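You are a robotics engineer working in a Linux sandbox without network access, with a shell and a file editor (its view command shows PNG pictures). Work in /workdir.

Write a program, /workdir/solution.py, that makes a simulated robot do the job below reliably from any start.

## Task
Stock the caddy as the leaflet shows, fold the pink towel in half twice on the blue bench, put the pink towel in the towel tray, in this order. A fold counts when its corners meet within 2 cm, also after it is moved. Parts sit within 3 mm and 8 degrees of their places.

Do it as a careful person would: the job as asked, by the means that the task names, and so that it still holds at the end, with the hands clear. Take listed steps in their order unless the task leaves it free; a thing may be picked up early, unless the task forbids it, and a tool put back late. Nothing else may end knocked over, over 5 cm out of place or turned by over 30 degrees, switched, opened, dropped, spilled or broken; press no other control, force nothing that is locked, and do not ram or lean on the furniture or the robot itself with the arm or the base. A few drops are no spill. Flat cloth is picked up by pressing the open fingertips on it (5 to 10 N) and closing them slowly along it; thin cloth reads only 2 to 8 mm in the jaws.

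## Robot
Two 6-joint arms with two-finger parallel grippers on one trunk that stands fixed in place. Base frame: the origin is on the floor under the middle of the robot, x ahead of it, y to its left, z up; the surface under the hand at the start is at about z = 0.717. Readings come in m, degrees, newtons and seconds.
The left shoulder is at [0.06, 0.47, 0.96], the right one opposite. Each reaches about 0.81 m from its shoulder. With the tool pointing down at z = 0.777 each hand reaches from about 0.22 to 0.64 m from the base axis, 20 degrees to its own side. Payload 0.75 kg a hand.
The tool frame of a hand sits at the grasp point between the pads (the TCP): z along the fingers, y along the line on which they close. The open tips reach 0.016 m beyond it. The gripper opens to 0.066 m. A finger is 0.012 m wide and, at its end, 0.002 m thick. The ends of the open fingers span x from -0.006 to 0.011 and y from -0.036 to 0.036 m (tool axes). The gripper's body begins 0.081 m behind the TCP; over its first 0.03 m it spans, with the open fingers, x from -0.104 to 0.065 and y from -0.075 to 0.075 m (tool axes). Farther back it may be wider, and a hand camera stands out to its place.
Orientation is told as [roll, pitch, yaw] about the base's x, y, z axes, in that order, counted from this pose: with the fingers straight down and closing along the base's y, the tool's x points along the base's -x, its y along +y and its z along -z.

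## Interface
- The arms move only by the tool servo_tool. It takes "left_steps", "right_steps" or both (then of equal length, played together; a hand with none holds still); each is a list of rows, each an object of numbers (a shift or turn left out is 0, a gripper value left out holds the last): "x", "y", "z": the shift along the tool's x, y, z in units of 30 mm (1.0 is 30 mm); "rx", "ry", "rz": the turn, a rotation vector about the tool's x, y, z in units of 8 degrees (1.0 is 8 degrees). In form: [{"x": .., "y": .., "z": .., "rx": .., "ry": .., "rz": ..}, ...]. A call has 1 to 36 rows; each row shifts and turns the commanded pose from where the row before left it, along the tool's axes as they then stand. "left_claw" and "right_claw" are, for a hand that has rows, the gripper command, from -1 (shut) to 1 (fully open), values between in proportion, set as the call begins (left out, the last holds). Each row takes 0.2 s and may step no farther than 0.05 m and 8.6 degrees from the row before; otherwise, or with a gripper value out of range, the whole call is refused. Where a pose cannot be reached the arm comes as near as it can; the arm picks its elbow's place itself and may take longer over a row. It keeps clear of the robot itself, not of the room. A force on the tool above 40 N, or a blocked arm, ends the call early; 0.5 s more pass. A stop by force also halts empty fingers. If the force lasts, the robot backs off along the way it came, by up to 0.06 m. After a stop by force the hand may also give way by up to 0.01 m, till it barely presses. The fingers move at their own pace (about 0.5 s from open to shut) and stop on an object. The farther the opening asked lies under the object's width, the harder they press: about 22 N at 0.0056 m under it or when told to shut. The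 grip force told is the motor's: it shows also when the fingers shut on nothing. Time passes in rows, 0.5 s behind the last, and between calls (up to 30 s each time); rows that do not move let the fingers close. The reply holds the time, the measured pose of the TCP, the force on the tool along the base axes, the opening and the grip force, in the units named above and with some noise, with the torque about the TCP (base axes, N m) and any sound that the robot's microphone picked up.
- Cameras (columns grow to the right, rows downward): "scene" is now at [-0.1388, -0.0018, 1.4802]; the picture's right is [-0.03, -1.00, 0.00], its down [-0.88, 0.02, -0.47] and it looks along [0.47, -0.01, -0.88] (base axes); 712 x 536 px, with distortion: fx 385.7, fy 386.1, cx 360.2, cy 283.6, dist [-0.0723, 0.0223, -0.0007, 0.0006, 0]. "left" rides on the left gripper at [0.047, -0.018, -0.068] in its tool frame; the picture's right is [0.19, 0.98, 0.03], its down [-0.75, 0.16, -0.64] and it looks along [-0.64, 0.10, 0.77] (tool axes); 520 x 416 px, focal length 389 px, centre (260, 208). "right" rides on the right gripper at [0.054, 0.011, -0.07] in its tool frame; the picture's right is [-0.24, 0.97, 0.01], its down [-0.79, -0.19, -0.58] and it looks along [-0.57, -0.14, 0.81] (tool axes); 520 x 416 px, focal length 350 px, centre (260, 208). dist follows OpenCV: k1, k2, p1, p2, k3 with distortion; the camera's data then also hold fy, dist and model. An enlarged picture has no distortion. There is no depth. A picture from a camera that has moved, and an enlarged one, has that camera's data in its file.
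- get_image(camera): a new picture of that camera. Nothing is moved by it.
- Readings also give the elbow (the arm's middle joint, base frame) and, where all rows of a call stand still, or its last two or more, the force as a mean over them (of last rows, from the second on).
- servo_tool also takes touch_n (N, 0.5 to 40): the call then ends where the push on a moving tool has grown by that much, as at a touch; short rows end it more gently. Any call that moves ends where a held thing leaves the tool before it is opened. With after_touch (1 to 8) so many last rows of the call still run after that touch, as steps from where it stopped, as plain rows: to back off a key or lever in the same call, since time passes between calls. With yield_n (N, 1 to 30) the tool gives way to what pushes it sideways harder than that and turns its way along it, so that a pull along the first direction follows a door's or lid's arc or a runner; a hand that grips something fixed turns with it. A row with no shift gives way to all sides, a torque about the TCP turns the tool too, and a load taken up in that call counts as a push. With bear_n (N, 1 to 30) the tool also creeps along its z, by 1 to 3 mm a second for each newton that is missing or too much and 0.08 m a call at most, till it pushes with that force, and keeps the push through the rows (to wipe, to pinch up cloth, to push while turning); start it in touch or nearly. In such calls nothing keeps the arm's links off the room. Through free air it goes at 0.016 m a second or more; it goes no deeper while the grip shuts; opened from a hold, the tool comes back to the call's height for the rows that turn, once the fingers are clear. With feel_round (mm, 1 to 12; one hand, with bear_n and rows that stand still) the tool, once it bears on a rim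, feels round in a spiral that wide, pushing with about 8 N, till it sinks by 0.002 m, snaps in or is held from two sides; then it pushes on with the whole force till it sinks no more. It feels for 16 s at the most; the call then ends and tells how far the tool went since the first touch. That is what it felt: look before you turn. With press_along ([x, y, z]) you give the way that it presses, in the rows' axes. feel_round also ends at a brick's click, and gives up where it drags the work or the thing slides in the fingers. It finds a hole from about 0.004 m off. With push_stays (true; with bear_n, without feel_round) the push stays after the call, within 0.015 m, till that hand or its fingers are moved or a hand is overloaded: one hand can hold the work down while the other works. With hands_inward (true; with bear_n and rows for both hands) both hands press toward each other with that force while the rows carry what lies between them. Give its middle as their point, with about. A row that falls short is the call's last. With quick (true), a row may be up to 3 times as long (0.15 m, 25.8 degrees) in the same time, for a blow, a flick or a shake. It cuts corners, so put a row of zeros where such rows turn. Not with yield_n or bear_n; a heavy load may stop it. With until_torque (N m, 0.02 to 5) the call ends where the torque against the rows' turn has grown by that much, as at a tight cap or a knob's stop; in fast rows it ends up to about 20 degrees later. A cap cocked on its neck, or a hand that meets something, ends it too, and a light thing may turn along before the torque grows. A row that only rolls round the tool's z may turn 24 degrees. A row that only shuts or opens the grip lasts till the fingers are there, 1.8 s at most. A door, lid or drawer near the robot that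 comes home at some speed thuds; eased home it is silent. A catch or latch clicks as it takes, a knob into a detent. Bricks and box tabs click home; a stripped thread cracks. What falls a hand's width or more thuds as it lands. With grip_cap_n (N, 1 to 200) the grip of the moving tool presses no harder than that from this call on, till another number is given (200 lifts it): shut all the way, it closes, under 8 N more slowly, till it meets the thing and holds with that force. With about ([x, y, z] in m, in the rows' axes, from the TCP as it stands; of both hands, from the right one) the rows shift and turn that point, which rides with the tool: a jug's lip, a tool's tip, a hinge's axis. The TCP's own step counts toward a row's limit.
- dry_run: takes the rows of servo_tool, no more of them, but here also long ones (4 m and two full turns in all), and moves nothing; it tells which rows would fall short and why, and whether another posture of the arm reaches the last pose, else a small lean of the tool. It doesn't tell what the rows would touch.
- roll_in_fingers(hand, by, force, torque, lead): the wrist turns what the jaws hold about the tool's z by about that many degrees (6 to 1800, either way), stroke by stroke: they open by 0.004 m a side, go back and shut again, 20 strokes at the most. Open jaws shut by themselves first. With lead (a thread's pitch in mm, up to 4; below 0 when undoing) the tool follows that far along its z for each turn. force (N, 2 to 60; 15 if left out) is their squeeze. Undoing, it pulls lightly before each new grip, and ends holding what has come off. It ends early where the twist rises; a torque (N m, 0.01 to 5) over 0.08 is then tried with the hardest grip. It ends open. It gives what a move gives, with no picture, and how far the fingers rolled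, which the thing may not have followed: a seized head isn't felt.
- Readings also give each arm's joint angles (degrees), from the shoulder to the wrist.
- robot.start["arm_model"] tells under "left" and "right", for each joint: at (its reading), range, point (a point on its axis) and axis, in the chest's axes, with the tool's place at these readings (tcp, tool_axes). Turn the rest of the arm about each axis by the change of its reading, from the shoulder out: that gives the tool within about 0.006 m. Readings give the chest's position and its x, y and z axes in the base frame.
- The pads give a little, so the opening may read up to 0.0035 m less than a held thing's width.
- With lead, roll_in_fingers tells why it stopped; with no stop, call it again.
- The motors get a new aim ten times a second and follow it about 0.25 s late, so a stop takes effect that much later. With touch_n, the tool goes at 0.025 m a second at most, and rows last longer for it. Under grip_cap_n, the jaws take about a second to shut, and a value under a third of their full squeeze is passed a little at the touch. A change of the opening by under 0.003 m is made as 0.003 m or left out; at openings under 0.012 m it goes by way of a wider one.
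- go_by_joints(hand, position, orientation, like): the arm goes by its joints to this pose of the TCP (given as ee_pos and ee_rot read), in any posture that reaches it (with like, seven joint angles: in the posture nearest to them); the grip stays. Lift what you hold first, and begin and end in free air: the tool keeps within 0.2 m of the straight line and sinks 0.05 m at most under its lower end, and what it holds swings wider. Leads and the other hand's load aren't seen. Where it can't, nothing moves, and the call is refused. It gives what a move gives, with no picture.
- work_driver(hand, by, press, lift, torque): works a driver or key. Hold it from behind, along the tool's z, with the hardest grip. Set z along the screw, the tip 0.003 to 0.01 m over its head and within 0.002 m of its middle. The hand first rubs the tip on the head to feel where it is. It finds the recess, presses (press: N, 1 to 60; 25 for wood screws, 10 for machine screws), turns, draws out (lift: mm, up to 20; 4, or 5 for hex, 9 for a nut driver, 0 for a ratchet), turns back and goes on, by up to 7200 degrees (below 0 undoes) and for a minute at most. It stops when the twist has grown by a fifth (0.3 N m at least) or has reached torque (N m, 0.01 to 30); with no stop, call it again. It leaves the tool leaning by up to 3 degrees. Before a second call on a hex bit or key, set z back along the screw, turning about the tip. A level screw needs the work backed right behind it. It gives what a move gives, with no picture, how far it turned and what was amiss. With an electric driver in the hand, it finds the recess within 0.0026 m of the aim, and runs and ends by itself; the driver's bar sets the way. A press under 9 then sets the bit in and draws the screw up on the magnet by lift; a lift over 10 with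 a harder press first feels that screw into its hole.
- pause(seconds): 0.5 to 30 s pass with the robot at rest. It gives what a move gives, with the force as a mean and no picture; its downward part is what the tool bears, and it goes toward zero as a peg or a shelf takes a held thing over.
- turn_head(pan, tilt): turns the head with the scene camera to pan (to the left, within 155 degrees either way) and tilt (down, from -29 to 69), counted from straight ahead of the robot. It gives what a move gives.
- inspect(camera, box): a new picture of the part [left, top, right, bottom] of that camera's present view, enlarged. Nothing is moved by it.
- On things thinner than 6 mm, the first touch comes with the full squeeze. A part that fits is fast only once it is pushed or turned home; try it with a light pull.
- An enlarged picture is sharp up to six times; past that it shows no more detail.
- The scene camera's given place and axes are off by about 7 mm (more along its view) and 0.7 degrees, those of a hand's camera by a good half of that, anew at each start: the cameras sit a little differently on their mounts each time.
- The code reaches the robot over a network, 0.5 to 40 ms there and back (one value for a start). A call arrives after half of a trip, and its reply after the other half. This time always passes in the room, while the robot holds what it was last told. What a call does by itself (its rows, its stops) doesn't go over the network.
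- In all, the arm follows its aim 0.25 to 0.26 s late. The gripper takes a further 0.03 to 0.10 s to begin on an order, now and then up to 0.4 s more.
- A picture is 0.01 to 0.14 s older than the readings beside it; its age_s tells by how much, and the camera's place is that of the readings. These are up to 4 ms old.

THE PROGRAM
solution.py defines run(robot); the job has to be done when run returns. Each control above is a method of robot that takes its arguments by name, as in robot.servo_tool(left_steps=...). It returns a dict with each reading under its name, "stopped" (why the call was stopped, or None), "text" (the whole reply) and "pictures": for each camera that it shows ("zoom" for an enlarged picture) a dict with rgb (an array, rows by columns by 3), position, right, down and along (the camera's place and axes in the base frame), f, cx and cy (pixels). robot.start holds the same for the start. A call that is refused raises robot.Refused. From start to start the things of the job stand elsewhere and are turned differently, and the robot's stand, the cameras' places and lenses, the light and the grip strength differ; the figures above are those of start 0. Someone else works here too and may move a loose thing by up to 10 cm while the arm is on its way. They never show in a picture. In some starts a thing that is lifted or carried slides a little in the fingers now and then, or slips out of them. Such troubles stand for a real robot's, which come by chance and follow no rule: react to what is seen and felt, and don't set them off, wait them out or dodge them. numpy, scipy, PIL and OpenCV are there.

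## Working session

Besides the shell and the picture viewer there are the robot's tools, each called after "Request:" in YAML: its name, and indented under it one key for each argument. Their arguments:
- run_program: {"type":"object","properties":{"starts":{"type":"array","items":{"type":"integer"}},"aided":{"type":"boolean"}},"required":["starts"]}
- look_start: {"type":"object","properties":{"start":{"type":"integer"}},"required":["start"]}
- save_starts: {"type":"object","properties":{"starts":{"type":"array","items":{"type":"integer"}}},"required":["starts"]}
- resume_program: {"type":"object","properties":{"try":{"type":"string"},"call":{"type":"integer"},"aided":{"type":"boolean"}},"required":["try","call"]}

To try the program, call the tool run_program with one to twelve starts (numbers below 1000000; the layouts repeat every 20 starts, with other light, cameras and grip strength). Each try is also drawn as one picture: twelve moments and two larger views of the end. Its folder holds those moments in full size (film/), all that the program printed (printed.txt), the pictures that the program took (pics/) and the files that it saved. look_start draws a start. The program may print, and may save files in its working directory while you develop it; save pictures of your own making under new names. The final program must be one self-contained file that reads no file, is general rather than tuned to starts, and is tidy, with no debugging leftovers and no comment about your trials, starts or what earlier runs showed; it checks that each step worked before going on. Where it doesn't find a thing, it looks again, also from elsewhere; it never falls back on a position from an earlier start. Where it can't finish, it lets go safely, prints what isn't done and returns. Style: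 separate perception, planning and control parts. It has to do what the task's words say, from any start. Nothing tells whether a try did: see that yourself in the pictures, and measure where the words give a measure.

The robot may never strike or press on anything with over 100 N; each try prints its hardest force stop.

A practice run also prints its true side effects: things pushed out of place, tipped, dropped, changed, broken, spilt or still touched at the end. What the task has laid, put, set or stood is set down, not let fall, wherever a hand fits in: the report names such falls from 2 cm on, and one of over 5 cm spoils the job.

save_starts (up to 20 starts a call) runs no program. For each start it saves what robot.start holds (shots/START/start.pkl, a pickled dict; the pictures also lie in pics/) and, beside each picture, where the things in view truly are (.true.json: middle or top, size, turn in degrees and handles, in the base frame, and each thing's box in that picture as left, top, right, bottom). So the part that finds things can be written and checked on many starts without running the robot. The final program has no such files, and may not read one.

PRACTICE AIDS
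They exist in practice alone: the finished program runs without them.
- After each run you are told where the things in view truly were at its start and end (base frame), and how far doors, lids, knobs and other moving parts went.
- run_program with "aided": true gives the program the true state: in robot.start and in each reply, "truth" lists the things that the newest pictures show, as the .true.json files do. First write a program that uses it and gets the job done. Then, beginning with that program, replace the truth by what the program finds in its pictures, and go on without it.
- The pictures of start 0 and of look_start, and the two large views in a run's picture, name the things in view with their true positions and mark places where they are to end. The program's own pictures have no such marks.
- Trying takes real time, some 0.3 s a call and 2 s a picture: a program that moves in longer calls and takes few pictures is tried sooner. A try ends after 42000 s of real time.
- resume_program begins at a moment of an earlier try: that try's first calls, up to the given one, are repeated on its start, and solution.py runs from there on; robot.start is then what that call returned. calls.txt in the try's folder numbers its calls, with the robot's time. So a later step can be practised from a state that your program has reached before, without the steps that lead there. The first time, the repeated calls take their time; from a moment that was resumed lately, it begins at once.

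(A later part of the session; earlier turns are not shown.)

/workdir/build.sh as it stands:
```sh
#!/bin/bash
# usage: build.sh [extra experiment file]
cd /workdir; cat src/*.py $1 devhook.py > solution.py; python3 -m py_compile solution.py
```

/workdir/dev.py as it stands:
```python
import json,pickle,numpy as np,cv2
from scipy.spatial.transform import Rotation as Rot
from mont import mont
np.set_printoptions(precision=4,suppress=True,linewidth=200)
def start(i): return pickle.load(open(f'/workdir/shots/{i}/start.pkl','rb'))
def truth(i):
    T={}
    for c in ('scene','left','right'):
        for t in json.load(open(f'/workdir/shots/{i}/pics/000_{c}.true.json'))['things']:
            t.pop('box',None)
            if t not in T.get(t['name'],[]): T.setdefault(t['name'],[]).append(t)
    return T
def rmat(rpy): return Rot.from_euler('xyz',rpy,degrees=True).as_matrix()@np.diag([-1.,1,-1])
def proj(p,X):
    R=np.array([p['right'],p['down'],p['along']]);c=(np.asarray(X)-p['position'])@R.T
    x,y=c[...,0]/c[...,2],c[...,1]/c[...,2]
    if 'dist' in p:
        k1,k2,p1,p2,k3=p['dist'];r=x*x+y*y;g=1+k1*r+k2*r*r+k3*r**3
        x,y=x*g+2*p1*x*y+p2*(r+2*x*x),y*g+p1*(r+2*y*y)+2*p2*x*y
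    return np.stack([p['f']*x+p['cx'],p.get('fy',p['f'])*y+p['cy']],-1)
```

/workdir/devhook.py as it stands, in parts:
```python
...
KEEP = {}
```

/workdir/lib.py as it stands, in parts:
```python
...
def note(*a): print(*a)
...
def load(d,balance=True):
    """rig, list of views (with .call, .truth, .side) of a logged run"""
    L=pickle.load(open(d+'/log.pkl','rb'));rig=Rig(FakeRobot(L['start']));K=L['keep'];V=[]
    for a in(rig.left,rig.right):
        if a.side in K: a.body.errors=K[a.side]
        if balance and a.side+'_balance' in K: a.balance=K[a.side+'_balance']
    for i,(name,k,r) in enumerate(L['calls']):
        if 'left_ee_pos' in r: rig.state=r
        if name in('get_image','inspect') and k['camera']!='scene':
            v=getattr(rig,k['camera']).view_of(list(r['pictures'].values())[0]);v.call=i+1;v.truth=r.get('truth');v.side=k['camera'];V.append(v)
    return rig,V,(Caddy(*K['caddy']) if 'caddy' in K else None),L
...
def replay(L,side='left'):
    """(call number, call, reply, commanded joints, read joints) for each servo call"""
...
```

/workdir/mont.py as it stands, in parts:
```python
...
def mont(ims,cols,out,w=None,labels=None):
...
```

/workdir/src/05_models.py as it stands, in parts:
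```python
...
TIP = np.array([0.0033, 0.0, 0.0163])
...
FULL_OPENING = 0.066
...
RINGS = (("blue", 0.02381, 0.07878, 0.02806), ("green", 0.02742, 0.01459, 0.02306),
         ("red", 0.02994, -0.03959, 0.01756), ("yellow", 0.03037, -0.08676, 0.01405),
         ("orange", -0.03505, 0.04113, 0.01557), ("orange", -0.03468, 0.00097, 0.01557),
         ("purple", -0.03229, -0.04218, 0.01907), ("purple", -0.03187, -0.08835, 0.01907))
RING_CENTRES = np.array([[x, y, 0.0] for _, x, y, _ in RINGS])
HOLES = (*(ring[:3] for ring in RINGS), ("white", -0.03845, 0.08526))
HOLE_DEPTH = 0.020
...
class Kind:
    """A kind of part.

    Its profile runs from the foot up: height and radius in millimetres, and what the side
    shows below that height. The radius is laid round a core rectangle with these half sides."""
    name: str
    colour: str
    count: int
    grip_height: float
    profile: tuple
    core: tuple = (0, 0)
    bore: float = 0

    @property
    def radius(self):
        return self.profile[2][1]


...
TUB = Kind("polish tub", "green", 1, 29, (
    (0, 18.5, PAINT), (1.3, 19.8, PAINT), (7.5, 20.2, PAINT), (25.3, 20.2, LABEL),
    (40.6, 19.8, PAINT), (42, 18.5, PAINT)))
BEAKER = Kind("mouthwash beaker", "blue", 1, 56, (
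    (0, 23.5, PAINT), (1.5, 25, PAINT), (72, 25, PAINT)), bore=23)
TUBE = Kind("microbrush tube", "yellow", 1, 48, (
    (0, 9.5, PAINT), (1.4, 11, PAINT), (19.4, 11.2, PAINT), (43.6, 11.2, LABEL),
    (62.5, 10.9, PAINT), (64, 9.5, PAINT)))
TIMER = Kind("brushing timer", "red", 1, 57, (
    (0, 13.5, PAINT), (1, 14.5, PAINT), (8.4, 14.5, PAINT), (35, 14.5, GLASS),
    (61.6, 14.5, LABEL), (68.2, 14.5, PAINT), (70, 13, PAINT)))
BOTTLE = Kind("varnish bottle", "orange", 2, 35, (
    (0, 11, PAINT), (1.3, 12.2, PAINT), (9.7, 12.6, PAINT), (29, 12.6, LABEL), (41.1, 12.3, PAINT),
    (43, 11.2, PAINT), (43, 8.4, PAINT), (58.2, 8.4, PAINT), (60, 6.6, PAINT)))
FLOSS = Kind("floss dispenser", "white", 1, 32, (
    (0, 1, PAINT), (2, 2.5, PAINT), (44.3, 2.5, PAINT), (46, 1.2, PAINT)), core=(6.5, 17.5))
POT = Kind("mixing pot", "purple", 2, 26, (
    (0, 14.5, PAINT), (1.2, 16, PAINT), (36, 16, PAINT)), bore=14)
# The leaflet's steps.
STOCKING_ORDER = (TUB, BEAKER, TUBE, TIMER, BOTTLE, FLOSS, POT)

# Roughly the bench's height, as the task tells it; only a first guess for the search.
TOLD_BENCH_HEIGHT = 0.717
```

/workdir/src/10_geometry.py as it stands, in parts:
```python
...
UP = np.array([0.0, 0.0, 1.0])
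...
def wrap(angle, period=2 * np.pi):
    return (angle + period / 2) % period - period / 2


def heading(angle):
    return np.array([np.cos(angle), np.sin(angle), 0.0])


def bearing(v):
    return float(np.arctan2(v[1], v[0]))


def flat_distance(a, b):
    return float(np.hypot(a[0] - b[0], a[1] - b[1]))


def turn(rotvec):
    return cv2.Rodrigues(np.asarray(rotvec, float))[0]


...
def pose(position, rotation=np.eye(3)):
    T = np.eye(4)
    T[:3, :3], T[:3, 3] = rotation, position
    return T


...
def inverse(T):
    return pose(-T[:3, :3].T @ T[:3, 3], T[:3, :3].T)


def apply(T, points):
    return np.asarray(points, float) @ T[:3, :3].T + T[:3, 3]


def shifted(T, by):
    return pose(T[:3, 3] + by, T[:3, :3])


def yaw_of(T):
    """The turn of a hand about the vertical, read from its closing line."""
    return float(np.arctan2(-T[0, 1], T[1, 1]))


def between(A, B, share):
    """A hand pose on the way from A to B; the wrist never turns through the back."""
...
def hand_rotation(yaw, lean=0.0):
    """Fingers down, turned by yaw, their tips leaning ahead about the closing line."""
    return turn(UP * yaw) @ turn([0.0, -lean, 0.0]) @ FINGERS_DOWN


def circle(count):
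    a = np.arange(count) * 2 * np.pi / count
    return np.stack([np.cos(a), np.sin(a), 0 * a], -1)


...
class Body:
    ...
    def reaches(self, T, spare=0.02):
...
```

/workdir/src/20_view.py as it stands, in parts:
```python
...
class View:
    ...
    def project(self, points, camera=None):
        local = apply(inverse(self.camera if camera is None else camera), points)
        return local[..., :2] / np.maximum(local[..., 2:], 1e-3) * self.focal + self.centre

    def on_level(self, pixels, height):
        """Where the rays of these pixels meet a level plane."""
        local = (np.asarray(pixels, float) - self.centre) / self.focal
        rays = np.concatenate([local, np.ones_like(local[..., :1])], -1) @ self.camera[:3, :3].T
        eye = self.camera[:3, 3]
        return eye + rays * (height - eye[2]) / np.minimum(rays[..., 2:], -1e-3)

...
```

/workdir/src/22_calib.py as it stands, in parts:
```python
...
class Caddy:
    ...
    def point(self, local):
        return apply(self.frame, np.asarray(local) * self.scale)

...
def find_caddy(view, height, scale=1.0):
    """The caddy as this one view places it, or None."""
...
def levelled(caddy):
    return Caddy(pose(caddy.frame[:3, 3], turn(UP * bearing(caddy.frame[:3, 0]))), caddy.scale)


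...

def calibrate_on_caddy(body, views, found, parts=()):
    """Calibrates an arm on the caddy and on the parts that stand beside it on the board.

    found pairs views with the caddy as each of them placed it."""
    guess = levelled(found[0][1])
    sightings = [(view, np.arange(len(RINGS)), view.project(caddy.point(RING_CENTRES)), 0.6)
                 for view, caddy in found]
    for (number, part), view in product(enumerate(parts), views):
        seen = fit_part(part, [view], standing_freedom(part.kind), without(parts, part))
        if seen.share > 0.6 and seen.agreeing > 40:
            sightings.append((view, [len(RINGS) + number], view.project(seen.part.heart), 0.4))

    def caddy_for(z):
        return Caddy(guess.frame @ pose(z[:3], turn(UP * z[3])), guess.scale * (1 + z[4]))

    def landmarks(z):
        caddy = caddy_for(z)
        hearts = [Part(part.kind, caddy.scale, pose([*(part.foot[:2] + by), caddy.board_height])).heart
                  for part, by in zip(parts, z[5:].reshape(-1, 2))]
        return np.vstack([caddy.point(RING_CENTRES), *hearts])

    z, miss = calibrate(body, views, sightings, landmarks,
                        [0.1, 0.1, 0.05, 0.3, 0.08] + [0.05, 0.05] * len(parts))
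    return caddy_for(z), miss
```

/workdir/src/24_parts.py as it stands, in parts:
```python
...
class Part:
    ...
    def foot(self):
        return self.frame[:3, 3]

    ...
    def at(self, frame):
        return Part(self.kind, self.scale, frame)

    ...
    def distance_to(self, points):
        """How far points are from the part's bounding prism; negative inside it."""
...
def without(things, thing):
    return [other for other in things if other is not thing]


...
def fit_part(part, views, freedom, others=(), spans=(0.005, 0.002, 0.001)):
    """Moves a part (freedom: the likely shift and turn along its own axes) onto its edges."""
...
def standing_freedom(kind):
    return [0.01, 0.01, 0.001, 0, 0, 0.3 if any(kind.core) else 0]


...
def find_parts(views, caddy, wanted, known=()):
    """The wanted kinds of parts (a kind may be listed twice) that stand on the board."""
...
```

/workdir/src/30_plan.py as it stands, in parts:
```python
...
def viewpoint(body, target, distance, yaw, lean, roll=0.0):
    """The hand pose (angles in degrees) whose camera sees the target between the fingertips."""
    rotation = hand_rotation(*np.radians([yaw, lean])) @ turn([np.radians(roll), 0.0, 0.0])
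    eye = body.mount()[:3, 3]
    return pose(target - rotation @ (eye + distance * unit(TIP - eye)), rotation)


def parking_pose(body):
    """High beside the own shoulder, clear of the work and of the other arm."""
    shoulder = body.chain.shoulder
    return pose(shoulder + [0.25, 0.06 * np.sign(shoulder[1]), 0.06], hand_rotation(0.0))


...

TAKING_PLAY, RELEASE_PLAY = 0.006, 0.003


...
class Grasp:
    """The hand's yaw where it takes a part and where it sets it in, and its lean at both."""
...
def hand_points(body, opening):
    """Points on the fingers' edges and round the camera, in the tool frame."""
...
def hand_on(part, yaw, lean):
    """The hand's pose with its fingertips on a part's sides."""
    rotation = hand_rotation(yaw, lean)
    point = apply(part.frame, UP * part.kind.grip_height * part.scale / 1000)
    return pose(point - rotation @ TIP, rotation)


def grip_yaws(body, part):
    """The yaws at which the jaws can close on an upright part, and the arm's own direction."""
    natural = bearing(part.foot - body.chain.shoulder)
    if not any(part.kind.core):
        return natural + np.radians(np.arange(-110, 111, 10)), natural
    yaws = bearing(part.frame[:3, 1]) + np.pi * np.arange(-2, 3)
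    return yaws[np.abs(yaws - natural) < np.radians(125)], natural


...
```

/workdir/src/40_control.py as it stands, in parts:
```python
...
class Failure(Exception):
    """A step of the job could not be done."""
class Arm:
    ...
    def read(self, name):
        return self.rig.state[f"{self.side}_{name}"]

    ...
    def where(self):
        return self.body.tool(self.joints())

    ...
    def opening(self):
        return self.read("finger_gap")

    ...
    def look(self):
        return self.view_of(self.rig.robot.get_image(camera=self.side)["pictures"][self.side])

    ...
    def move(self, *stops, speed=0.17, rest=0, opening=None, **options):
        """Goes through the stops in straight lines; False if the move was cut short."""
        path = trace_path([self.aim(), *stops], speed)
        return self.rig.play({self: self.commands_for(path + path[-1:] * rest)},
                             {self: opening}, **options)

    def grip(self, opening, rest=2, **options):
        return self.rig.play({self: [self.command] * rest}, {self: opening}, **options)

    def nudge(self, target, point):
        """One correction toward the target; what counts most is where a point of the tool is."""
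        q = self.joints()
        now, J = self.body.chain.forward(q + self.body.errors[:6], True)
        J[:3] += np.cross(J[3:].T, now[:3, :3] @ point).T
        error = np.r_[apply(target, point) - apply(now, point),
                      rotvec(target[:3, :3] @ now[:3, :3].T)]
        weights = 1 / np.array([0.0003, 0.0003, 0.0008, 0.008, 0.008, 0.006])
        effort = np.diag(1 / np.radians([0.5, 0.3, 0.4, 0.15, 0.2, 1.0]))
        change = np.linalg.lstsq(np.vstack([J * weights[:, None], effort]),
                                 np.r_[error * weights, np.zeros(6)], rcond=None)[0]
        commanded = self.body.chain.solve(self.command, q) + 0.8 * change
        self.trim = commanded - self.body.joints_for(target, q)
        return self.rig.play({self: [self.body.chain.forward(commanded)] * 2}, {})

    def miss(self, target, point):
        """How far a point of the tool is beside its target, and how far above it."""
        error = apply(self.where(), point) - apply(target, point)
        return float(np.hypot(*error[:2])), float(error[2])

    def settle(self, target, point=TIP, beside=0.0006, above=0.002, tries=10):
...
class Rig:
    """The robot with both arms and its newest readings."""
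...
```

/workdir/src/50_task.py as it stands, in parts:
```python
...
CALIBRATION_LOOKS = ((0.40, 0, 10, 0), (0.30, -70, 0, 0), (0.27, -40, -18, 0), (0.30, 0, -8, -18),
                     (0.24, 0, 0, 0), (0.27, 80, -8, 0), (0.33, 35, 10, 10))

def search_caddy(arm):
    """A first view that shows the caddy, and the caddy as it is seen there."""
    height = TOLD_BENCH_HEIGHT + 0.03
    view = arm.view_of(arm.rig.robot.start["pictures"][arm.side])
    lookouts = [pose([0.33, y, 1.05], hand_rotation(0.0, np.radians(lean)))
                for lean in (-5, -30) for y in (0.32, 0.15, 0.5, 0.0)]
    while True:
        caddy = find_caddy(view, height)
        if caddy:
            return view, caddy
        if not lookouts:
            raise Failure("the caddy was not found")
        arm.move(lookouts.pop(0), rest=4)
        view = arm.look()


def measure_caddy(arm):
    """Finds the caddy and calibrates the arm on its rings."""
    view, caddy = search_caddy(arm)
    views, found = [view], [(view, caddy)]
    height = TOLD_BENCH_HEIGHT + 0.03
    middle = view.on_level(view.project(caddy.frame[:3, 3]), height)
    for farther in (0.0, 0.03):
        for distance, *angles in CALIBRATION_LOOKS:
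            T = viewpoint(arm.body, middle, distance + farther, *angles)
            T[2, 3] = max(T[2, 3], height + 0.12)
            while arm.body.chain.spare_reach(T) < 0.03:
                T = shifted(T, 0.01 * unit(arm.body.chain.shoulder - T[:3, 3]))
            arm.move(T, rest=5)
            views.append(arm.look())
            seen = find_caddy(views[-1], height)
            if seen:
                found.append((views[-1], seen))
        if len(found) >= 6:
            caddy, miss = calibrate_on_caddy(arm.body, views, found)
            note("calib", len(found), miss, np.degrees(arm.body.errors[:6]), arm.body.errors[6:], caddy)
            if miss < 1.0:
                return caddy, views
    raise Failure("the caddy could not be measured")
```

```bash
cd /workdir && python3 - <<'E'
s=open('src/05_models.py').read()
s=s.replace('''# The leaflet's steps.
STOCKING_ORDER = (TUB, BEAKER, TUBE, TIMER, BOTTLE, FLOSS, POT)
''','''LEAFLET_STEPS = ((TUB, BEAKER), (TUBE, TIMER), (BOTTLE, FLOSS), (POT,))
KINDS = {kind.colour: kind for step in LEAFLET_STEPS for kind in step}
''')
open('src/05_models.py','w').write(s)
s=open('src/24_parts.py').read()
s=s.replace('''    @property
    def width(self):
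        return 2 * (self.kind.radius + self.kind.core[0]) * self.scale / 1000
''','''    def width(self, hand):
        """The part's width along a hand's closing line."""
        across = np.abs(hand[:3, 1] @ self.frame[:3, :2]).argmax()
        return 2 * (self.kind.radius + self.kind.core[across]) * self.scale / 1000
''')
open('src/24_parts.py','w').write(s)
s=open('src/30_plan.py').read()
s=s[:s.index("def grip_yaws")]+'''def opening_for(part, hand, play):
    return min(part.width(hand) + 2 * play, FULL_OPENING)


def best_yaw(body, part, lean, quarter, play, others):
    """The merit and yaw of the reachable grip that leaves most room to the other parts.

    A box is gripped across one of its two axes, which quarter names."""
    natural = bearing(part.foot - body.chain.shoulder)
    yaws = natural + np.radians(np.arange(-110, 111, 10))
    if any(part.kind.core):
        yaws = bearing(part.frame[:3, quarter]) + np.pi * np.arange(-2, 3)
        yaws = yaws[np.abs(yaws - natural) < np.radians(125)]
    hands = [hand_on(part, yaw, lean) for yaw in yaws]
    points = hand_points(body, opening_for(part, hands[0], play))
    points = np.array([apply(hand, points) for hand in hands])
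    room = np.full(len(yaws), AMPLE_ROOM)
    for other in others:
        if flat_distance(other.foot, part.foot) < 0.16:
            room = np.minimum(room, other.distance_to(points).min(1))
    merits = room - 0.002 * np.abs(yaws - natural)
    for n in np.argsort(-merits):
        if body.reaches(hands[n]):
            return merits[n], yaws[n]
    return -1.0, natural


def plan_grasp(body, part, seat, others):
    grasps = []
    for lean, quarter in product(np.radians([0, 8, 16, 26]), range(1 + any(part.kind.core))):
        take, take_yaw = best_yaw(body, part, lean, quarter, TAKING_PLAY, others)
        put, set_yaw = best_yaw(body, part.at(seat), lean, quarter, RELEASE_PLAY, others)
        merit = 0.8 * min(take, put) + 0.2 * max(take, put) - 0.008 * lean
        grasps.append(Grasp(take_yaw, set_yaw, lean, merit))
    return max(grasps, key=lambda grasp: grasp.merit)


def plan_step(body, caddy, holes, loose, seated):
    """Of one step of the leaflet, the part and hole to do first: (merit, part, hole)."""
    choices = [(-np.inf if holes else AMPLE_ROOM, None, None)]
    for hole, part in product(holes, loose):
        if part.kind.colour == hole[0]:
            rest, seat = without(loose, part), caddy.seat(hole)
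            now = plan_grasp(body, part, seat, rest + seated).merit
            later = plan_step(body, caddy, without(holes, hole), rest, seated + [part.at(seat)])[0]
            choices.append((min(now, max(later, -1.0)) + 0.01 * now, part, hole))
    return max(choices, key=lambda choice: choice[0])


'''
s=s.replace("TAKING_PLAY, RELEASE_PLAY = 0.006, 0.003\n","# The gap between a finger and the part before the grip and after it.\nTAKING_PLAY, RELEASE_PLAY = 0.006, 0.003\nAMPLE_ROOM = 0.012\n")
open('src/30_plan.py','w').write(s)
s=open('src/50_task.py').read()
s=s[:s.index("def measure_caddy")]+'''def look_at(arm, target, distance, yaw, lean, roll, lowest):
    """Takes the camera to a view of the target, the hand no lower than this, and looks."""
    T = viewpoint(arm.body, target, distance, yaw, lean, roll)
    T[2, 3] = max(T[2, 3], lowest)
    arm.move(within_reach(arm.body, T), rest=4)
    return arm.look()


class Stocking:
    """Fills the caddy with one arm."""

    def __init__(self, arm):
        self.arm, self.body = arm, arm.body
        self.caddy, self.loose, self.seated = None, [], {}

    def parts(self):
        return self.loose + list(self.seated.values())

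    def clear_height(self):
        """Above the tops of all parts."""
        return self.caddy.board_height + 0.076 * self.caddy.scale + 0.016

    def measure(self):
        """Finds the caddy and the parts, and calibrates the arm on them."""
        view, caddy = search_caddy(self.arm)
        views, found = [view], [(view, caddy)]
        height = TOLD_BENCH_HEIGHT + 0.03
        for farther in (0.0, 0.03):
            for distance, *angles in CALIBRATION_LOOKS:
                middle = view.on_level(view.project(caddy.frame[:3, 3]), height)
                views.append(look_at(self.arm, middle, distance + farther, *angles, height + 0.12))
                seen = find_caddy(views[-1], height)
                if seen:
                    found.append((views[-1], seen))
            if len(found) >= 6:
                self.caddy, miss = calibrate_on_caddy(self.body, views, found)
                note("calib", len(found), miss, np.degrees(self.body.errors[:6]), self.body.errors[6:], self.caddy.scale, self.caddy.frame[:3, 3])
                if miss < 1.0:
                    break
        else:
            raise Failure("the caddy could not be measured")
        board_views = self.survey()
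        self.caddy, miss = calibrate_on_caddy(self.body, views + board_views, found, self.loose)
        note("calib", len(found), miss, np.degrees(self.body.errors[:6]), self.body.errors[6:], self.caddy.scale, self.caddy.frame[:3, 3])
        KEEP['left'] = self.body.errors; KEEP['caddy'] = (self.caddy.frame, self.caddy.scale)
        self.read_board(board_views)

    def survey(self):
        yaw = np.degrees(bearing(self.caddy.frame[:3, 0]))
        views = [look_at(self.arm, apply(self.caddy.frame, [x, y, 0]), distance, yaw + turned, *tilt,
                         self.clear_height() + 0.04)
                 for x, y, distance, turned, *tilt in BOARD_LOOKS]
        self.read_board(views)
        return views

    def read_board(self, views):
        wanted = [KINDS[hole[0]] for hole in HOLES if hole not in self.seated]
        self.loose = find_parts(views, self.caddy, wanted, list(self.seated.values()))

    def travel(self, T, below=0.0, **options):
        """Goes to a pose over the parts' tops; what is held hangs this far below the tips."""
        def lifted(A):
            return shifted(A, UP * max(0.0, self.clear_height() + below - apply(A, TIP)[2]))
        return self.arm.move(lifted(self.arm.aim()), lifted(T), **options)

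    def run(self):
        self.measure()
        for step in LEAFLET_STEPS:
            for _ in range(8):
                holes = [h for h in HOLES if KINDS[h[0]] in step and h not in self.seated]
                if not holes:
                    break
                _, part, hole = plan_step(self.body, self.caddy, holes, self.loose,
                                          list(self.seated.values()))
                try:
                    if part is None:
                        raise Failure("a part was not found")
                    self.transfer(part, hole)
                except Failure as failure:
                    note("FAIL", failure)
                    self.travel(self.arm.aim(), opening=self.arm.opening() + 0.01)
                    self.arm.grip(FULL_OPENING)
                    self.survey()

    def transfer(self, part, hole):
        others = without(self.parts(), part)
        self.loose.remove(part)
        part, grasp = self.approach(part, hole, others)
        held = self.take(part, grasp, others)
        held = self.carry(held, grasp, hole, others)
        self.insert(held, grasp, hole)
        self.seated[hole] = self.check_seat(held, hole, others)

    def approach(self, part, hole, others):
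        grasp = plan_grasp(self.body, part, self.caddy.seat(hole), others)
        hand = hand_on(part, grasp.take_yaw, grasp.lean)
        self.travel(shifted(hand, -0.03 * heading(grasp.take_yaw)), rest=3, opening=FULL_OPENING)
        fit = fit_part(part, [self.arm.look()], standing_freedom(part.kind), others)
        note(part.kind.name, np.degrees([grasp.take_yaw, grasp.set_yaw, grasp.lean]).round(), "hover", fit.agreeing, fit.sought, (fit.part.foot - part.foot) * 1e3)
        if fit.share < 0.5:
            raise Failure(f"the {part.kind.name} is not where it was")
        return fit.part, plan_grasp(self.body, fit.part, self.caddy.seat(hole), others)

    def take(self, part, grasp, others):
        arm, hand = self.arm, hand_on(part, grasp.take_yaw, grasp.lean)
        self.travel(hand, opening=opening_for(part, hand, TAKING_PLAY))
        over = shifted(hand, UP * (part.foot[2] + part.height + 0.008 - apply(hand, TIP)[2]))
        arm.move(over, speed=0.08)
        arm.settle(over, beside=0.002, above=0.005)
        arm.move(hand, speed=0.05)
        arm.settle(hand, beside=0.001, above=0.0015)
        note("at grasp", np.array(arm.miss(hand, TIP)) * 1e3)
        arm.grip(0.0, rest=4, grip_cap_n=PART_GRIP)
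        note("gap", arm.opening(), part.width(hand), arm.read("grip_force"))
        held = part.at(inverse(arm.where()) @ part.frame)
        self.check_hold(held)
        return self.see_in_hand(held, others)

    def check_hold(self, held):
        if not -0.006 < self.arm.opening() - held.width(np.eye(4)) < 0.004:
            raise Failure(f"the {held.kind.name} is not in the hand")

    def see_in_hand(self, held, others):
        view = self.arm.look()
        fit = fit_part(held.at(view.tool @ held.frame), [view],
                       [0.003, 0.003, 0.002, 0.03, 0.03, 0.05 * any(held.kind.core)], others)
        new = held.at(inverse(view.tool) @ fit.part.frame)
        note("in hand", fit.agreeing, fit.sought, "heart", (new.heart - held.heart) * 1e3, "foot", (new.foot - held.foot) * 1e3, "tilt", np.degrees(fit.part.frame[:2, 2]))
        return new

    def hand_for(self, held, grasp, hole):
        """The hand's pose with the held part seated in its hole."""
        seat = self.caddy.seat(hole)
        turned = grasp.set_yaw - yaw_of(seat @ inverse(held.frame))
        if any(held.kind.core):
            turned -= wrap(turned, np.pi)
        return seat @ pose(np.zeros(3), turn(UP * turned)) @ inverse(held.frame)

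    def carry(self, held, grasp, hole, others):
        self.travel(self.hand_for(held, grasp, hole), below=np.linalg.norm(held.foot - TIP), rest=3)
        self.check_hold(held)
        return self.see_in_hand(held, others)

    def insert(self, held, grasp, hole):
        arm, home = self.arm, self.hand_for(held, grasp, hole)
        depth = HOLE_DEPTH * self.caddy.scale
        over, entered = shifted(home, UP * (depth + 0.005)), shifted(home, UP * (depth - 0.008))
        arm.move(over, speed=0.08)
        arm.settle(over, held.foot, beside=0.001, above=0.003)
        note("over", np.array(arm.miss(over, held.foot)) * 1e3)
        self.see_in_hand(held, self.parts())
        arm.move(entered, speed=0.025)
        for _ in range(10):
            note("entering", np.array(arm.miss(entered, held.foot)) * 1e3, arm.read("force"))
            if arm.miss(entered, held.foot)[1] < 0.004:
                break
            arm.nudge(entered, held.foot)
        arm.move(home, speed=0.025)
        for _ in range(6):
            note("home", np.array(arm.miss(home, held.foot)) * 1e3, arm.read("force"))
            if arm.miss(home, held.foot)[1] < 0.0015:
                break
            arm.nudge(home, held.foot)
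        self.see_in_hand(held, self.parts())
        arm.grip(opening_for(held, np.eye(4), RELEASE_PLAY), rest=3)
        arm.move(shifted(home, UP * 0.03), speed=0.05)

    def check_seat(self, held, hole, others):
        aim = self.arm.aim()
        self.travel(shifted(aim, -0.04 * heading(yaw_of(aim))))
        self.arm.grip(FULL_OPENING, rest=3)
        part = held.at(self.caddy.seat(hole))
        fit = fit_part(part, [self.arm.look()], [0.002, 0.002, 0.01, 0, 0, 0], others)
        note("seated", fit.agreeing, fit.sought, (fit.part.foot - part.foot) * 1e3)
        return part


'''
s=s.replace('''

def search_caddy''','''# The same for looks at the board, each after its target in the caddy's frame.
BOARD_LOOKS = ((-0.17, 0.0, 0.40, 0, -22, 0), (-0.23, 0.06, 0.33, 0, -25, -10),
               (-0.23, -0.06, 0.33, 0, -25, 10), (-0.14, 0.0, 0.34, -40, 0, 0))
PART_GRIP = 15


def search_caddy''',1)
open('src/50_task.py','w').write(s)
s=open('src/30_plan.py').read()
s=s.replace('''def parking_pose''','''def within_reach(body, T):
    """The pose, or the nearest to it on the way to an easy one that the arm does reach."""
    shoulder = body.chain.shoulder
    outward = bearing(T[:3, 3] - shoulder)
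    easy = pose([*(shoulder + 0.35 * heading(outward))[:2], min(T[2, 3], shoulder[2] + 0.05)],
                hand_rotation(outward))
    for share in np.linspace(0, 1, 21):
        if body.reaches(between(T, easy, share), 0.03):
            return between(T, easy, share)
    return easy


def parking_pose''')
open('src/30_plan.py','w').write(s)
s=open('src/40_control.py').read()
s=s.replace('''        error = np.r_[apply(target, point) - apply(now, point),''','''        error = np.r_[np.clip(apply(target, point) - apply(now, point), -0.002, 0.002),''')
open('src/40_control.py','w').write(s)
E
cat > ex2.py <<'E'
def run(robot):
    rig=Rig(robot)
    rig.right.move(parking_pose(rig.right.body))
    Stocking(rig.left).run()
E
./build.sh ex2.py && echo ok
```

```text
ok
```

Request:
run_program:
  starts: [0,18,16,13]
  aided: true

```text
start 0: the program ran to its end; ended at 574 s after 422 calls; force stops 1, the hardest at 41 N; side effects: none; picture: runs/009_start0/film.png
truly, at the start (base frame, m): mouthwash beaker middle [0.434, 0.26, 0.76], turned -88.0 degrees; polish tub middle [0.4, 0.427, 0.746], turned 99.0 degrees; brushing timer middle [0.434, 0.386, 0.76], turned 143.0 degrees; microbrush tube middle [0.345, 0.469, 0.757], turned -87.0 degrees; mixing pot middle [0.302, 0.408, 0.743], turned -8.0 degrees; mixing pot middle [0.276, 0.317, 0.743], turned 96.0 degrees; varnish bottle middle [0.354, 0.378, 0.755], turned -130.0 degrees; varnish bottle middle [0.366, 0.258, 0.755], turned -88.0 degrees; floss dispenser middle [0.32, 0.334, 0.748], turned 26.0 degrees; pink towel middle [0.467, 0.018, 0.72], its own corners [[0.307, 0.171, 0.72], [0.315, -0.131, 0.721], [0.619, -0.129, 0.72], [0.611, 0.174, 0.72]], 100% lying open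; blue bench top [0.592, 0.018, 0.717], turned -88.0 degrees; towel tray top [0.433, -0.288, 0.721], turned -81.0 degrees; hygiene set-up board middle [0.435, 0.347, 0.721], turned -88.0 degrees; hygiene caddy middle [0.541, 0.351, 0.737], turned -88.0 degrees; towel tray middle [0.433, -0.288, 0.728], turned -81.0 degrees
truly, at the end (base frame, m): mouthwash beaker middle [0.434, 0.26, 0.76], turned -88.0 degrees; polish tub middle [0.401, 0.427, 0.746], turned 99.0 degrees; brushing timer middle [0.434, 0.385, 0.76], turned 143.0 degrees; microbrush tube middle [0.583, 0.289, 0.759], turned -27.0 degrees; mixing pot middle [0.508, 0.311, 0.758], turned -68.0 degrees; mixing pot middle [0.514, 0.264, 0.751], turned 143.0 degrees; varnish bottle middle [0.506, 0.389, 0.762], turned -111.0 degrees; varnish bottle middle [0.367, 0.257, 0.755], turned -88.0 degrees; floss dispenser middle [0.321, 0.332, 0.734], turned 27.0 degrees; pink towel middle [0.467, 0.018, 0.72], its own corners [[0.307, 0.171, 0.72], [0.315, -0.131, 0.721], [0.619, -0.129, 0.72], [0.611, 0.174, 0.72]], 100% lying open; blue bench top [0.592, 0.018, 0.717], turned -88.0 degrees; towel tray top [0.433, -0.288, 0.721], turned -81.0 degrees; hygiene caddy middle [0.542, 0.35, 0.737], turned -88.0 degrees; hygiene set-up board middle [0.436, 0.347, 0.721], turned -88.0 degrees; caddy leaflet middle [0.775, 0.05, 0.85], turned -94.0 degrees; towel tray middle [0.433, -0.288, 0.728], turned -81.0 degrees

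start 18: the program ran to its end; ended at 606 s after 508 calls; force stops 0; side effects: hc beaker on the floor; picture: runs/009_start18/film.png
truly, at the start (base frame, m): mouthwash beaker middle [0.498, 0.259, 0.757], turned -96.0 degrees; polish tub middle [0.508, 0.4, 0.743], turned 95.0 degrees; brushing timer middle [0.521, 0.332, 0.756], turned 154.0 degrees; microbrush tube middle [0.403, 0.347, 0.754], turned 105.0 degrees; mixing pot middle [0.38, 0.434, 0.74], turned 142.0 degrees; mixing pot middle [0.34, 0.307, 0.74], turned 101.0 degrees; varnish bottle middle [0.456, 0.41, 0.752], turned 54.0 degrees; varnish bottle middle [0.423, 0.268, 0.752], turned -96.0 degrees; floss dispenser middle [0.345, 0.367, 0.745], turned 125.0 degrees; pink towel middle [0.496, 0.004, 0.718], its own corners [[0.359, 0.179, 0.718], [0.323, -0.122, 0.719], [0.624, -0.163, 0.718], [0.66, 0.137, 0.718]], 100% lying open; blue bench top [0.619, -0.014, 0.715], turned -96.0 degrees; hygiene set-up board middle [0.511, 0.335, 0.719], turned -96.0 degrees; hygiene caddy middle [0.628, 0.322, 0.735], turned -96.0 degrees; towel tray middle [0.465, -0.328, 0.726], turned -84.0 degrees
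truly, at the end (base frame, m): mouthwash beaker middle [0.957, 0.818, 0.019], turned 102.0 degrees; polish tub middle [0.657, 0.331, 0.758], turned 97.0 degrees; brushing timer middle [0.741, 0.321, 0.729], turned 88.0 degrees; microbrush tube middle [0.402, 0.347, 0.754], turned 105.0 degrees; mixing pot middle [0.379, 0.434, 0.74], turned 143.0 degrees; mixing pot middle [0.593, 0.29, 0.756], turned 153.0 degrees; varnish bottle middle [0.61, 0.322, 0.758], turned 64.0 degrees; varnish bottle middle [0.423, 0.268, 0.752], turned -96.0 degrees; floss dispenser middle [0.613, 0.405, 0.755], turned 87.0 degrees; pink towel middle [0.496, 0.004, 0.718], its own corners [[0.359, 0.179, 0.718], [0.323, -0.122, 0.719], [0.624, -0.163, 0.718], [0.66, 0.137, 0.718]], 100% lying open; towel tray top [0.465, -0.328, 0.72], turned -84.0 degrees; hygiene caddy middle [0.625, 0.322, 0.735], turned -96.0 degrees; hygiene set-up board middle [0.51, 0.335, 0.719], turned -96.0 degrees; caddy leaflet middle [0.838, 0.036, 0.84], turned -97.0 degrees; towel tray middle [0.465, -0.328, 0.726], turned -84.0 degrees

start 16: the program ran to its end; ended at 567 s after 379 calls; force stops 0; side effects: none; picture: runs/009_start16/film.png
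truly, at the start (base frame, m): mouthwash beaker middle [0.447, 0.243, 0.767], turned -92.0 degrees; polish tub middle [0.456, 0.429, 0.751], turned -87.0 degrees; brushing timer middle [0.401, 0.336, 0.765], turned 27.0 degrees; microbrush tube middle [0.4, 0.417, 0.762], turned -144.0 degrees; mixing pot middle [0.308, 0.429, 0.748], turned 29.0 degrees; mixing pot middle [0.318, 0.263, 0.748], turned -139.0 degrees; varnish bottle middle [0.354, 0.423, 0.76], turned -133.0 degrees; varnish bottle middle [0.356, 0.37, 0.76], turned 160.0 degrees; floss dispenser middle [0.303, 0.337, 0.753], turned 98.0 degrees; pink towel middle [0.463, -0.003, 0.725], its own corners [[0.314, 0.162, 0.725], [0.299, -0.14, 0.726], [0.602, -0.161, 0.725], [0.617, 0.141, 0.725]], 100% lying open; blue bench top [0.587, -0.013, 0.722], turned -92.0 degrees; towel tray top [0.434, -0.321, 0.726], turned -132.0 degrees; hygiene set-up board middle [0.456, 0.328, 0.726], turned -92.0 degrees; hygiene caddy middle [0.575, 0.323, 0.742], turned -92.0 degrees; towel tray middle [0.434, -0.321, 0.732], turned -132.0 degrees; caddy leaflet middle [0.743, -0.106, 0.862], turned -93.0 degrees
truly, at the end (base frame, m): mouthwash beaker middle [0.447, 0.243, 0.767], turned -92.0 degrees; polish tub middle [0.456, 0.429, 0.751], turned -87.0 degrees; brushing timer middle [0.401, 0.336, 0.765], turned 27.0 degrees; microbrush tube middle [0.4, 0.417, 0.762], turned -144.0 degrees; mixing pot middle [0.308, 0.429, 0.748], turned 29.0 degrees; mixing pot middle [0.318, 0.263, 0.748], turned -139.0 degrees; varnish bottle middle [0.354, 0.423, 0.76], turned -133.0 degrees; varnish bottle middle [0.356, 0.37, 0.76], turned 160.0 degrees; floss dispenser middle [0.303, 0.337, 0.753], turned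 98.0 degrees; pink towel middle [0.463, -0.003, 0.725], its own corners [[0.314, 0.162, 0.725], [0.299, -0.14, 0.726], [0.602, -0.161, 0.725], [0.617, 0.141, 0.725]], 100% lying open; blue bench top [0.587, -0.013, 0.722], turned -92.0 degrees; towel tray top [0.434, -0.321, 0.726], turned -132.0 degrees; hygiene set-up board middle [0.456, 0.328, 0.726], turned -92.0 degrees; hygiene caddy middle [0.575, 0.323, 0.742], turned -92.0 degrees; towel tray middle [0.434, -0.321, 0.732], turned -132.0 degrees

start 13: the program ran to its end; ended at 565 s after 383 calls; force stops 0; side effects: none; picture: runs/009_start13/film.png
truly, at the start (base frame, m): mouthwash beaker middle [0.448, 0.167, 0.77], turned -85.0 degrees; polish tub middle [0.419, 0.34, 0.754], turned 130.0 degrees; brushing timer middle [0.338, 0.342, 0.769], turned -54.0 degrees; microbrush tube middle [0.355, 0.301, 0.766], turned -30.0 degrees; mixing pot middle [0.294, 0.335, 0.751], turned -23.0 degrees; mixing pot middle [0.306, 0.175, 0.751], turned -157.0 degrees; varnish bottle middle [0.356, 0.257, 0.764], turned -39.0 degrees; varnish bottle middle [0.425, 0.247, 0.764], turned -85.0 degrees; floss dispenser middle [0.317, 0.215, 0.756], turned 147.0 degrees; pink towel middle [0.496, -0.073, 0.726], its own corners [[0.327, 0.07, 0.726], [0.352, -0.231, 0.728], [0.655, -0.212, 0.726], [0.63, 0.09, 0.726]], 100% lying open; blue bench top [0.62, -0.067, 0.723], turned -85.0 degrees; towel tray top [0.487, -0.42, 0.727], turned -86.0 degrees; hygiene set-up board middle [0.445, 0.253, 0.728], turned -85.0 degrees; hygiene caddy middle [0.553, 0.263, 0.745], turned -85.0 degrees; towel tray middle [0.487, -0.42, 0.734], turned -86.0 degrees
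truly, at the end (base frame, m): mouthwash beaker middle [0.448, 0.167, 0.77], turned -85.0 degrees; polish tub middle [0.419, 0.34, 0.754], turned 130.0 degrees; brushing timer middle [0.338, 0.342, 0.769], turned -54.0 degrees; microbrush tube middle [0.355, 0.301, 0.766], turned -30.0 degrees; mixing pot middle [0.294, 0.335, 0.751], turned -23.0 degrees; mixing pot middle [0.306, 0.175, 0.751], turned -157.0 degrees; varnish bottle middle [0.356, 0.257, 0.764], turned -39.0 degrees; varnish bottle middle [0.425, 0.247, 0.764], turned -85.0 degrees; floss dispenser middle [0.317, 0.215, 0.756], turned 147.0 degrees; pink towel middle [0.496, -0.073, 0.726], its own corners [[0.327, 0.07, 0.726], [0.352, -0.231, 0.728], [0.655, -0.212, 0.726], [0.63, 0.09, 0.726]], 100% lying open; blue bench top [0.62, -0.067, 0.723], turned -85.0 degrees; towel tray top [0.487, -0.42, 0.727], turned -86.0 degrees; hygiene set-up board middle [0.445, 0.253, 0.728], turned -85.0 degrees; towel tray middle [0.487, -0.42, 0.734], turned -86.0 degrees; hygiene caddy middle [0.553, 0.263, 0.745], turned -85.0 degrees
```

```bash
cd /workdir && for s in 0 16; do echo == $s; cut -c1-190 runs/009_start$s/out.txt | grep -v '\[(' | head -16; done; echo; cut -c1-190 runs/009_start18/out.txt | grep -v '\[(' | head -60
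```

```text
== 0
[15 25s] calib 8 0.2302 [ 0.0029  0.4084 -0.2083 -1.6521  0.4755 -0.3295] [-0.0034 -0.0009  0.006   0.0015 -0.0046 -0.0051] 0.9652 [0.5399 0.356  0.747 ]
[23 36s] calib 8 1.0679 [ 0.1067  1.773  -0.8961 -3.2393  1.5644 -0.0151] [-0.0001 -0.0006  0.005  -0.0007 -0.0382 -0.0104] 0.9739 [0.5355 0.3559 0.7446]
[25 49s] polish tub [-46. -11.   0.] hover 30 80 [-1.2819 -6.0972 -0.2322]
[25 49s] FAIL the polish tub is not where it was
[37 67s] polish tub [-46. -11.   0.] hover 31 79 [-1.2708 -5.1316 -0.2879]
[37 67s] FAIL the polish tub is not where it was
[49 85s] polish tub [-46. -11.   0.] hover 28 79 [-1.7228 -5.7935 -0.1749]
[49 85s] FAIL the polish tub is not where it was
[61 102s] polish tub [-46. -11.   0.] hover 27 75 [-1.272  -5.5118 -0.2634]
[61 102s] FAIL the polish tub is not where it was
[73 120s] polish tub [-46. -11.   0.] hover 27 77 [-1.7097 -4.8253 -0.3916]
[73 120s] FAIL the polish tub is not where it was
[85 138s] polish tub [-46. -11.   0.] hover 31 77 [-1.3171 -5.5994 -0.2788]
[85 138s] FAIL the polish tub is not where it was
[97 156s] polish tub [-46. -11.   0.] hover 35 79 [-1.1949 -5.3839 -0.0031]
[97 156s] FAIL the polish tub is not where it was
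== 16
[15 25s] calib 8 0.1681 [ 0.0455  0.0091 -0.2298 -4.2229 -1.0278  1.8322] [ 0.0045 -0.0005 -0.0084  0.0058  0.0032 -0.0008] 1.0227 [0.5833 0.3361 0.7564]
[23 36s] calib 8 1.7542 [ 0.5545  1.2796  0.1842 -7.5078 -3.4661  1.6233] [ 0.001   0.0006 -0.0082  0.02    0.035   0.0026] 0.9889 [0.5791 0.3239 0.741 ]
[23 36s] FAIL a part was not found
[33 61s] FAIL a part was not found
[43 75s] FAIL a part was not found
[53 90s] FAIL a part was not found
[63 104s] FAIL a part was not found
[73 119s] FAIL a part was not found
[83 134s] FAIL a part was not found
[93 148s] FAIL a part was not found
[103 163s] FAIL a part was not found
[115 182s] brushing timer [-16. -19.   0.] hover 8 81 [-1.3608 -2.1418 -0.0226]
[115 182s] FAIL the brushing timer is not where it was
[127 199s] brushing timer [-16. -19.   0.] hover 9 81 [-2.2703 -3.2552  0.1298]
[127 199s] FAIL the brushing timer is not where it was
[137 211s] FAIL a part was not found

[15 23s] calib 8 0.1537 [-0.0273 -0.2834  0.123  -0.5426 -1.0897 -2.1161] [-0.0052 -0.0008  0.0052  0.002   0.0022  0.0065] 0.9458 [0.6316 0.3234 0.7484]
[23 34s] calib 8 1.4989 [-0.0403 -0.9396 -0.9915 -1.2752 -0.2603 -2.1519] [-0.0022 -0.001   0.0049 -0.004  -0.0273  0.001 ] 0.9492 [0.6295 0.327  0.7639]
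[25 53s] polish tub [-29. -12.   8.] hover 66 93 [-1.9301  3.2401 -0.8423]
[36 64s] at grasp [ 0.5159 -1.4581]
[37 66s] gap 0.037 0.0383 12.8
[38 66s] in hand 47 78 heart [0.6409 0.61   0.5872] foot [0.3193 0.4541 0.6315] tilt [-0.4164  0.5215]
[40 68s] in hand 76 78 heart [-0.094   0.0122  0.3569] foot [-0.5047 -0.089   0.4073] tilt [-0.0182  0.5839]
[44 73s] over [ 0.7248 -2.8643]
[45 73s] in hand 74 77 heart [ 0.0558  0.087  -0.0951] foot [-0.0365 -0.1266 -0.0854] tilt [0.2641 0.5319]
[46 74s] entering [2.0419 4.8667] [-5.9, 1.9, 5.6]
[47 75s] entering [3.1305 4.7954] [-3.3, 1.0, 5.0]
[48 76s] entering [2.9243 4.5902] [3.0, -1.5, 9.2]
[49 76s] entering [1.8049 4.4596] [-1.4, 0.0, 7.6]
[50 78s] entering [1.7706 4.3592] [5.1, -1.7, 10.7]
[51 78s] entering [1.7706 4.3592] [-0.6, -0.3, 10.6]
[52 79s] entering [1.2318 4.4437] [-1.2, 0.1, 8.7]
[53 80s] entering [1.1093 4.3412] [5.2, -0.6, 12.7]
[54 81s] entering [0.888  4.5373] [4.2, -1.9, 12.8]
[55 82s] entering [0.888  4.5373] [5.4, -1.7, 14.3]
[57 84s] home [ 4.2454 13.4972] [-1.3, -0.7, 14.8]
[58 85s] home [ 5.6618 12.5364] [4.8, -2.0, 13.9]
[59 86s] home [ 5.7835 12.4413] [1.7, -1.4, 14.7]
[60 87s] home [ 4.7519 12.4176] [1.4, -1.3, 14.6]
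[61 88s] home [ 3.4253 12.0809] [0.8, -0.4, 15.2]
[62 89s] home [ 2.9379 11.9709] [7.8, -3.0, 16.4]
[64 90s] in hand 80 81 heart [-0.6056  0.0414 -4.2617] foot [ 1.7988  0.1912 -4.6393] tilt [ 4.1146 -1.0117]
[69 95s] seated 35 102 [-7.9415 -2.2097 15.0166]
[69 95s] FAIL a part was not found
[81 112s] mouthwash beaker [-25.  -7.   8.] hover 126 172 [-2.7778  1.3494  1.6571]
[86 117s] at grasp [0.373  1.2116]
[87 120s] gap 0.0465 0.0475 15.8
[88 120s] in hand 86 140 heart [-0.5069  0.2795  0.5674] foot [-2.0312  0.427   0.7458] tilt [-1.6693  0.5631]
[90 123s] in hand 92 140 heart [-0.1634 -0.0093  0.2538] foot [-0.4893 -0.0807  0.2862] tilt [0.3343 0.3695]
[101 133s] over [ 0.8629 -5.2797]
[102 133s] in hand 118 140 heart [ 0.0134  0.0268 -0.0468] foot [-0.0144  0.1468 -0.0446] tilt [0.7169 0.0549]
[103 134s] entering [4.2148 4.2644] [5.1, -1.5, 6.7]
[104 135s] entering [4.4803 4.2736] [6.0, -0.6, 7.6]
[105 136s] entering [2.0617 4.3053] [-1.0, 0.2, 4.0]
[106 137s] entering [1.3853 4.3836] [-2.0, -0.6, 5.6]
[107 138s] entering [1.2894 4.3815] [1.8, 0.1, 5.0]
[108 139s] entering [1.4613 4.2921] [5.6, -1.2, 10.7]
[109 140s] entering [1.4613 4.2921] [4.8, -0.4, 10.3]
[110 141s] entering [1.362  4.2891] [6.1, -1.9, 10.2]
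[111 142s] entering [0.3678 4.267 ] [-2.0, 0.7, 9.8]
[112 143s] entering [0.2835 4.2645] [2.4, -1.2, 9.2]
[114 145s] home [ 7.3499 14.2704] [-0.2, 0.1, 12.9]
[115 146s] home [ 8.0058 14.0975] [-0.2, -0.3, 12.4]
[116 146s] home [ 8.0469 14.0055] [6.7, -1.9, 14.6]
[117 147s] home [ 6.8462 14.0672] [1.3, -0.5, 16.2]
[118 148s] home [ 6.6263 14.1562] [2.9, -1.0, 15.6]
[119 149s] home [ 6.4345 14.1521] [6.9, -1.8, 16.1]
[121 150s] in hand 103 126 heart [ 0.5355  0.0489 -1.0548] foot [ 5.1012  0.476  -1.7027] tilt [ 4.3098 -1.0623]
[126 155s] seated 12 172 [-2.8024 -3.0202  0.1414]
[128 158s] brushing timer [-16. -17.  16.] hover 58 87 [-1.1679  1.6275 -2.4449]
[133 164s] at grasp [0.9035 0.7971]
[134 166s] gap 0.0264 0.0275 14.9
[135 166s] in hand 38 60 heart [-0.7981  0.4446  1.3253] foot [-3.4535  1.4352  1.9793] tilt [-3.3611 -0.2205]
[137 169s] in hand 54 61 heart [ 0.3915 -0.1632 -0.2382] foot [ 0.9806 -0.6646 -0.3641] tilt [1.5485 0.5025]
[148 179s] over [ 0.8083 -3.7279]
[149 179s] in hand 51 61 heart [ 0.2156 -0.2693 -0.2798] foot [ 0.3776 -1.3824 -0.3176] tilt [0.9376 1.2373]
```

```bash
cd /workdir && python3 - <<'E'
s=open('src/22_calib.py').read()
s=s.replace("def calibrate_on_caddy(body, views, found, parts=()):","def calibrate_on_caddy(body, views, found, guess, parts=()):")
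s=s.replace('''    found pairs views with the caddy as each of them placed it."""
    guess = levelled(found[0][1])
    sightings = [(view, np.arange(len(RINGS)), view.project(caddy.point(RING_CENTRES)), 0.6)
                 for view, caddy in found]
''','''    found pairs views with the pixels of the rings' centres in them."""
    guess = levelled(guess)
    sightings = [(view, np.arange(len(RINGS)), pixels, 0.6) for view, pixels in found]
''')
open('src/22_calib.py','w').write(s)
s=open('src/50_task.py').read()
s=s.replace("views, found = [view], [(view, caddy)]","views, found = [view], [(view, view.project(caddy.point(RING_CENTRES)))]")
s=s.replace("found.append((views[-1], seen))","found.append((views[-1], views[-1].project(seen.point(RING_CENTRES))))")
s=s.replace("calibrate_on_caddy(self.body, views, found)","calibrate_on_caddy(self.body, views, found, caddy)")
s=s.replace("found, self.loose)","found, self.caddy, self.loose)")
open('src/50_task.py','w').write(s)
E
python3 -c "import matplotlib; print(matplotlib.__version__)"
cat > plot.py <<'E'
import cv2,numpy as np
COL=[(200,0,0),(0,0,220),(0,150,0),(150,0,150),(0,150,200),(120,120,0),(0,0,0),(130,130,130)]
def plot(series,title='',w=520,h=380,xl=None,yl=None,line=False,equal=False):
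    im=np.full((h,w,3),255,np.uint8);P=np.concatenate([np.reshape(s,(-1,2)) for s in series])
    xl=xl or (P[:,0].min(),P[:,0].max()+1e-9);yl=yl or (P[:,1].min(),P[:,1].max()+1e-9)
    f=lambda p:(int(45+(p[0]-xl[0])/(xl[1]-xl[0])*(w-55)),int(h-22-(p[1]-yl[0])/(yl[1]-yl[0])*(h-42)))
    for ax,l in enumerate((xl,yl)):
        st=10**np.floor(np.log10((l[1]-l[0])/4));st*=[m for m in(1,2,5,10) if (l[1]-l[0])/(st*m)<10][0]
        for v in np.arange(np.ceil(l[0]/st),np.floor(l[1]/st)+1)*st:
            a,b=((v,yl[0]),(v,yl[1])) if ax==0 else ((xl[0],v),(xl[1],v))
            cv2.line(im,f(a),f(b),(225,225,225));cv2.putText(im,'%g'%round(v,6),(f(a)[0]-12,h-6) if ax==0 else (2,f(a)[1]+4),0,.38,(0,0,0))
    for s,c in zip(series,COL*9):
        s=np.reshape(s,(-1,2))
        for p in s: cv2.circle(im,f(p),2,c,-1)
        if line:
            for a,b in zip(s,s[1:]): cv2.line(im,f(a),f(b),c)
    cv2.putText(im,title,(50,14),0,.5,(0,0,0));return im
E
cat > tmp/a.py <<'E'
import sys; sys.path.insert(0,'/workdir')
from lib import *
from plot import plot
ims=[]
for d in('009_start0','009_start18','009_start16'):
    L=pickle.load(open(f'runs/{d}/log.pkl','rb'));R=replay(L)
    for j in(0,1,2,4):
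        S=[[],[],[],[]]
        for a,b in zip(R,R[1:]):
            dq=np.degrees(b[4]-a[4])[j];p=b[2]['left_ee_pos']
            if p[2]<.83 and p[0]>.49: continue
            if abs(dq)>.15: S[int(dq<0)+2*(abs(dq)<1.5)].append([np.hypot(p[0]-.06,p[1]-.47),np.degrees(b[3]-b[4])[j]])
        ims.append(plot(S,f'{d} j{j+1}',w=420,h=300,yl=(-1.6,1.2)))
mont(ims,4,'tmp/m1.png')
E
python3 tmp/a.py; du -sh runs
```

```text
867M	runsTraceback (most recent call last):
  File "<string>", line 1, in <module>
    import matplotlib; print(matplotlib.__version__)
    ^^^^^^^^^^^^^^^^^
ModuleNotFoundError: No module named 'matplotlib'
```

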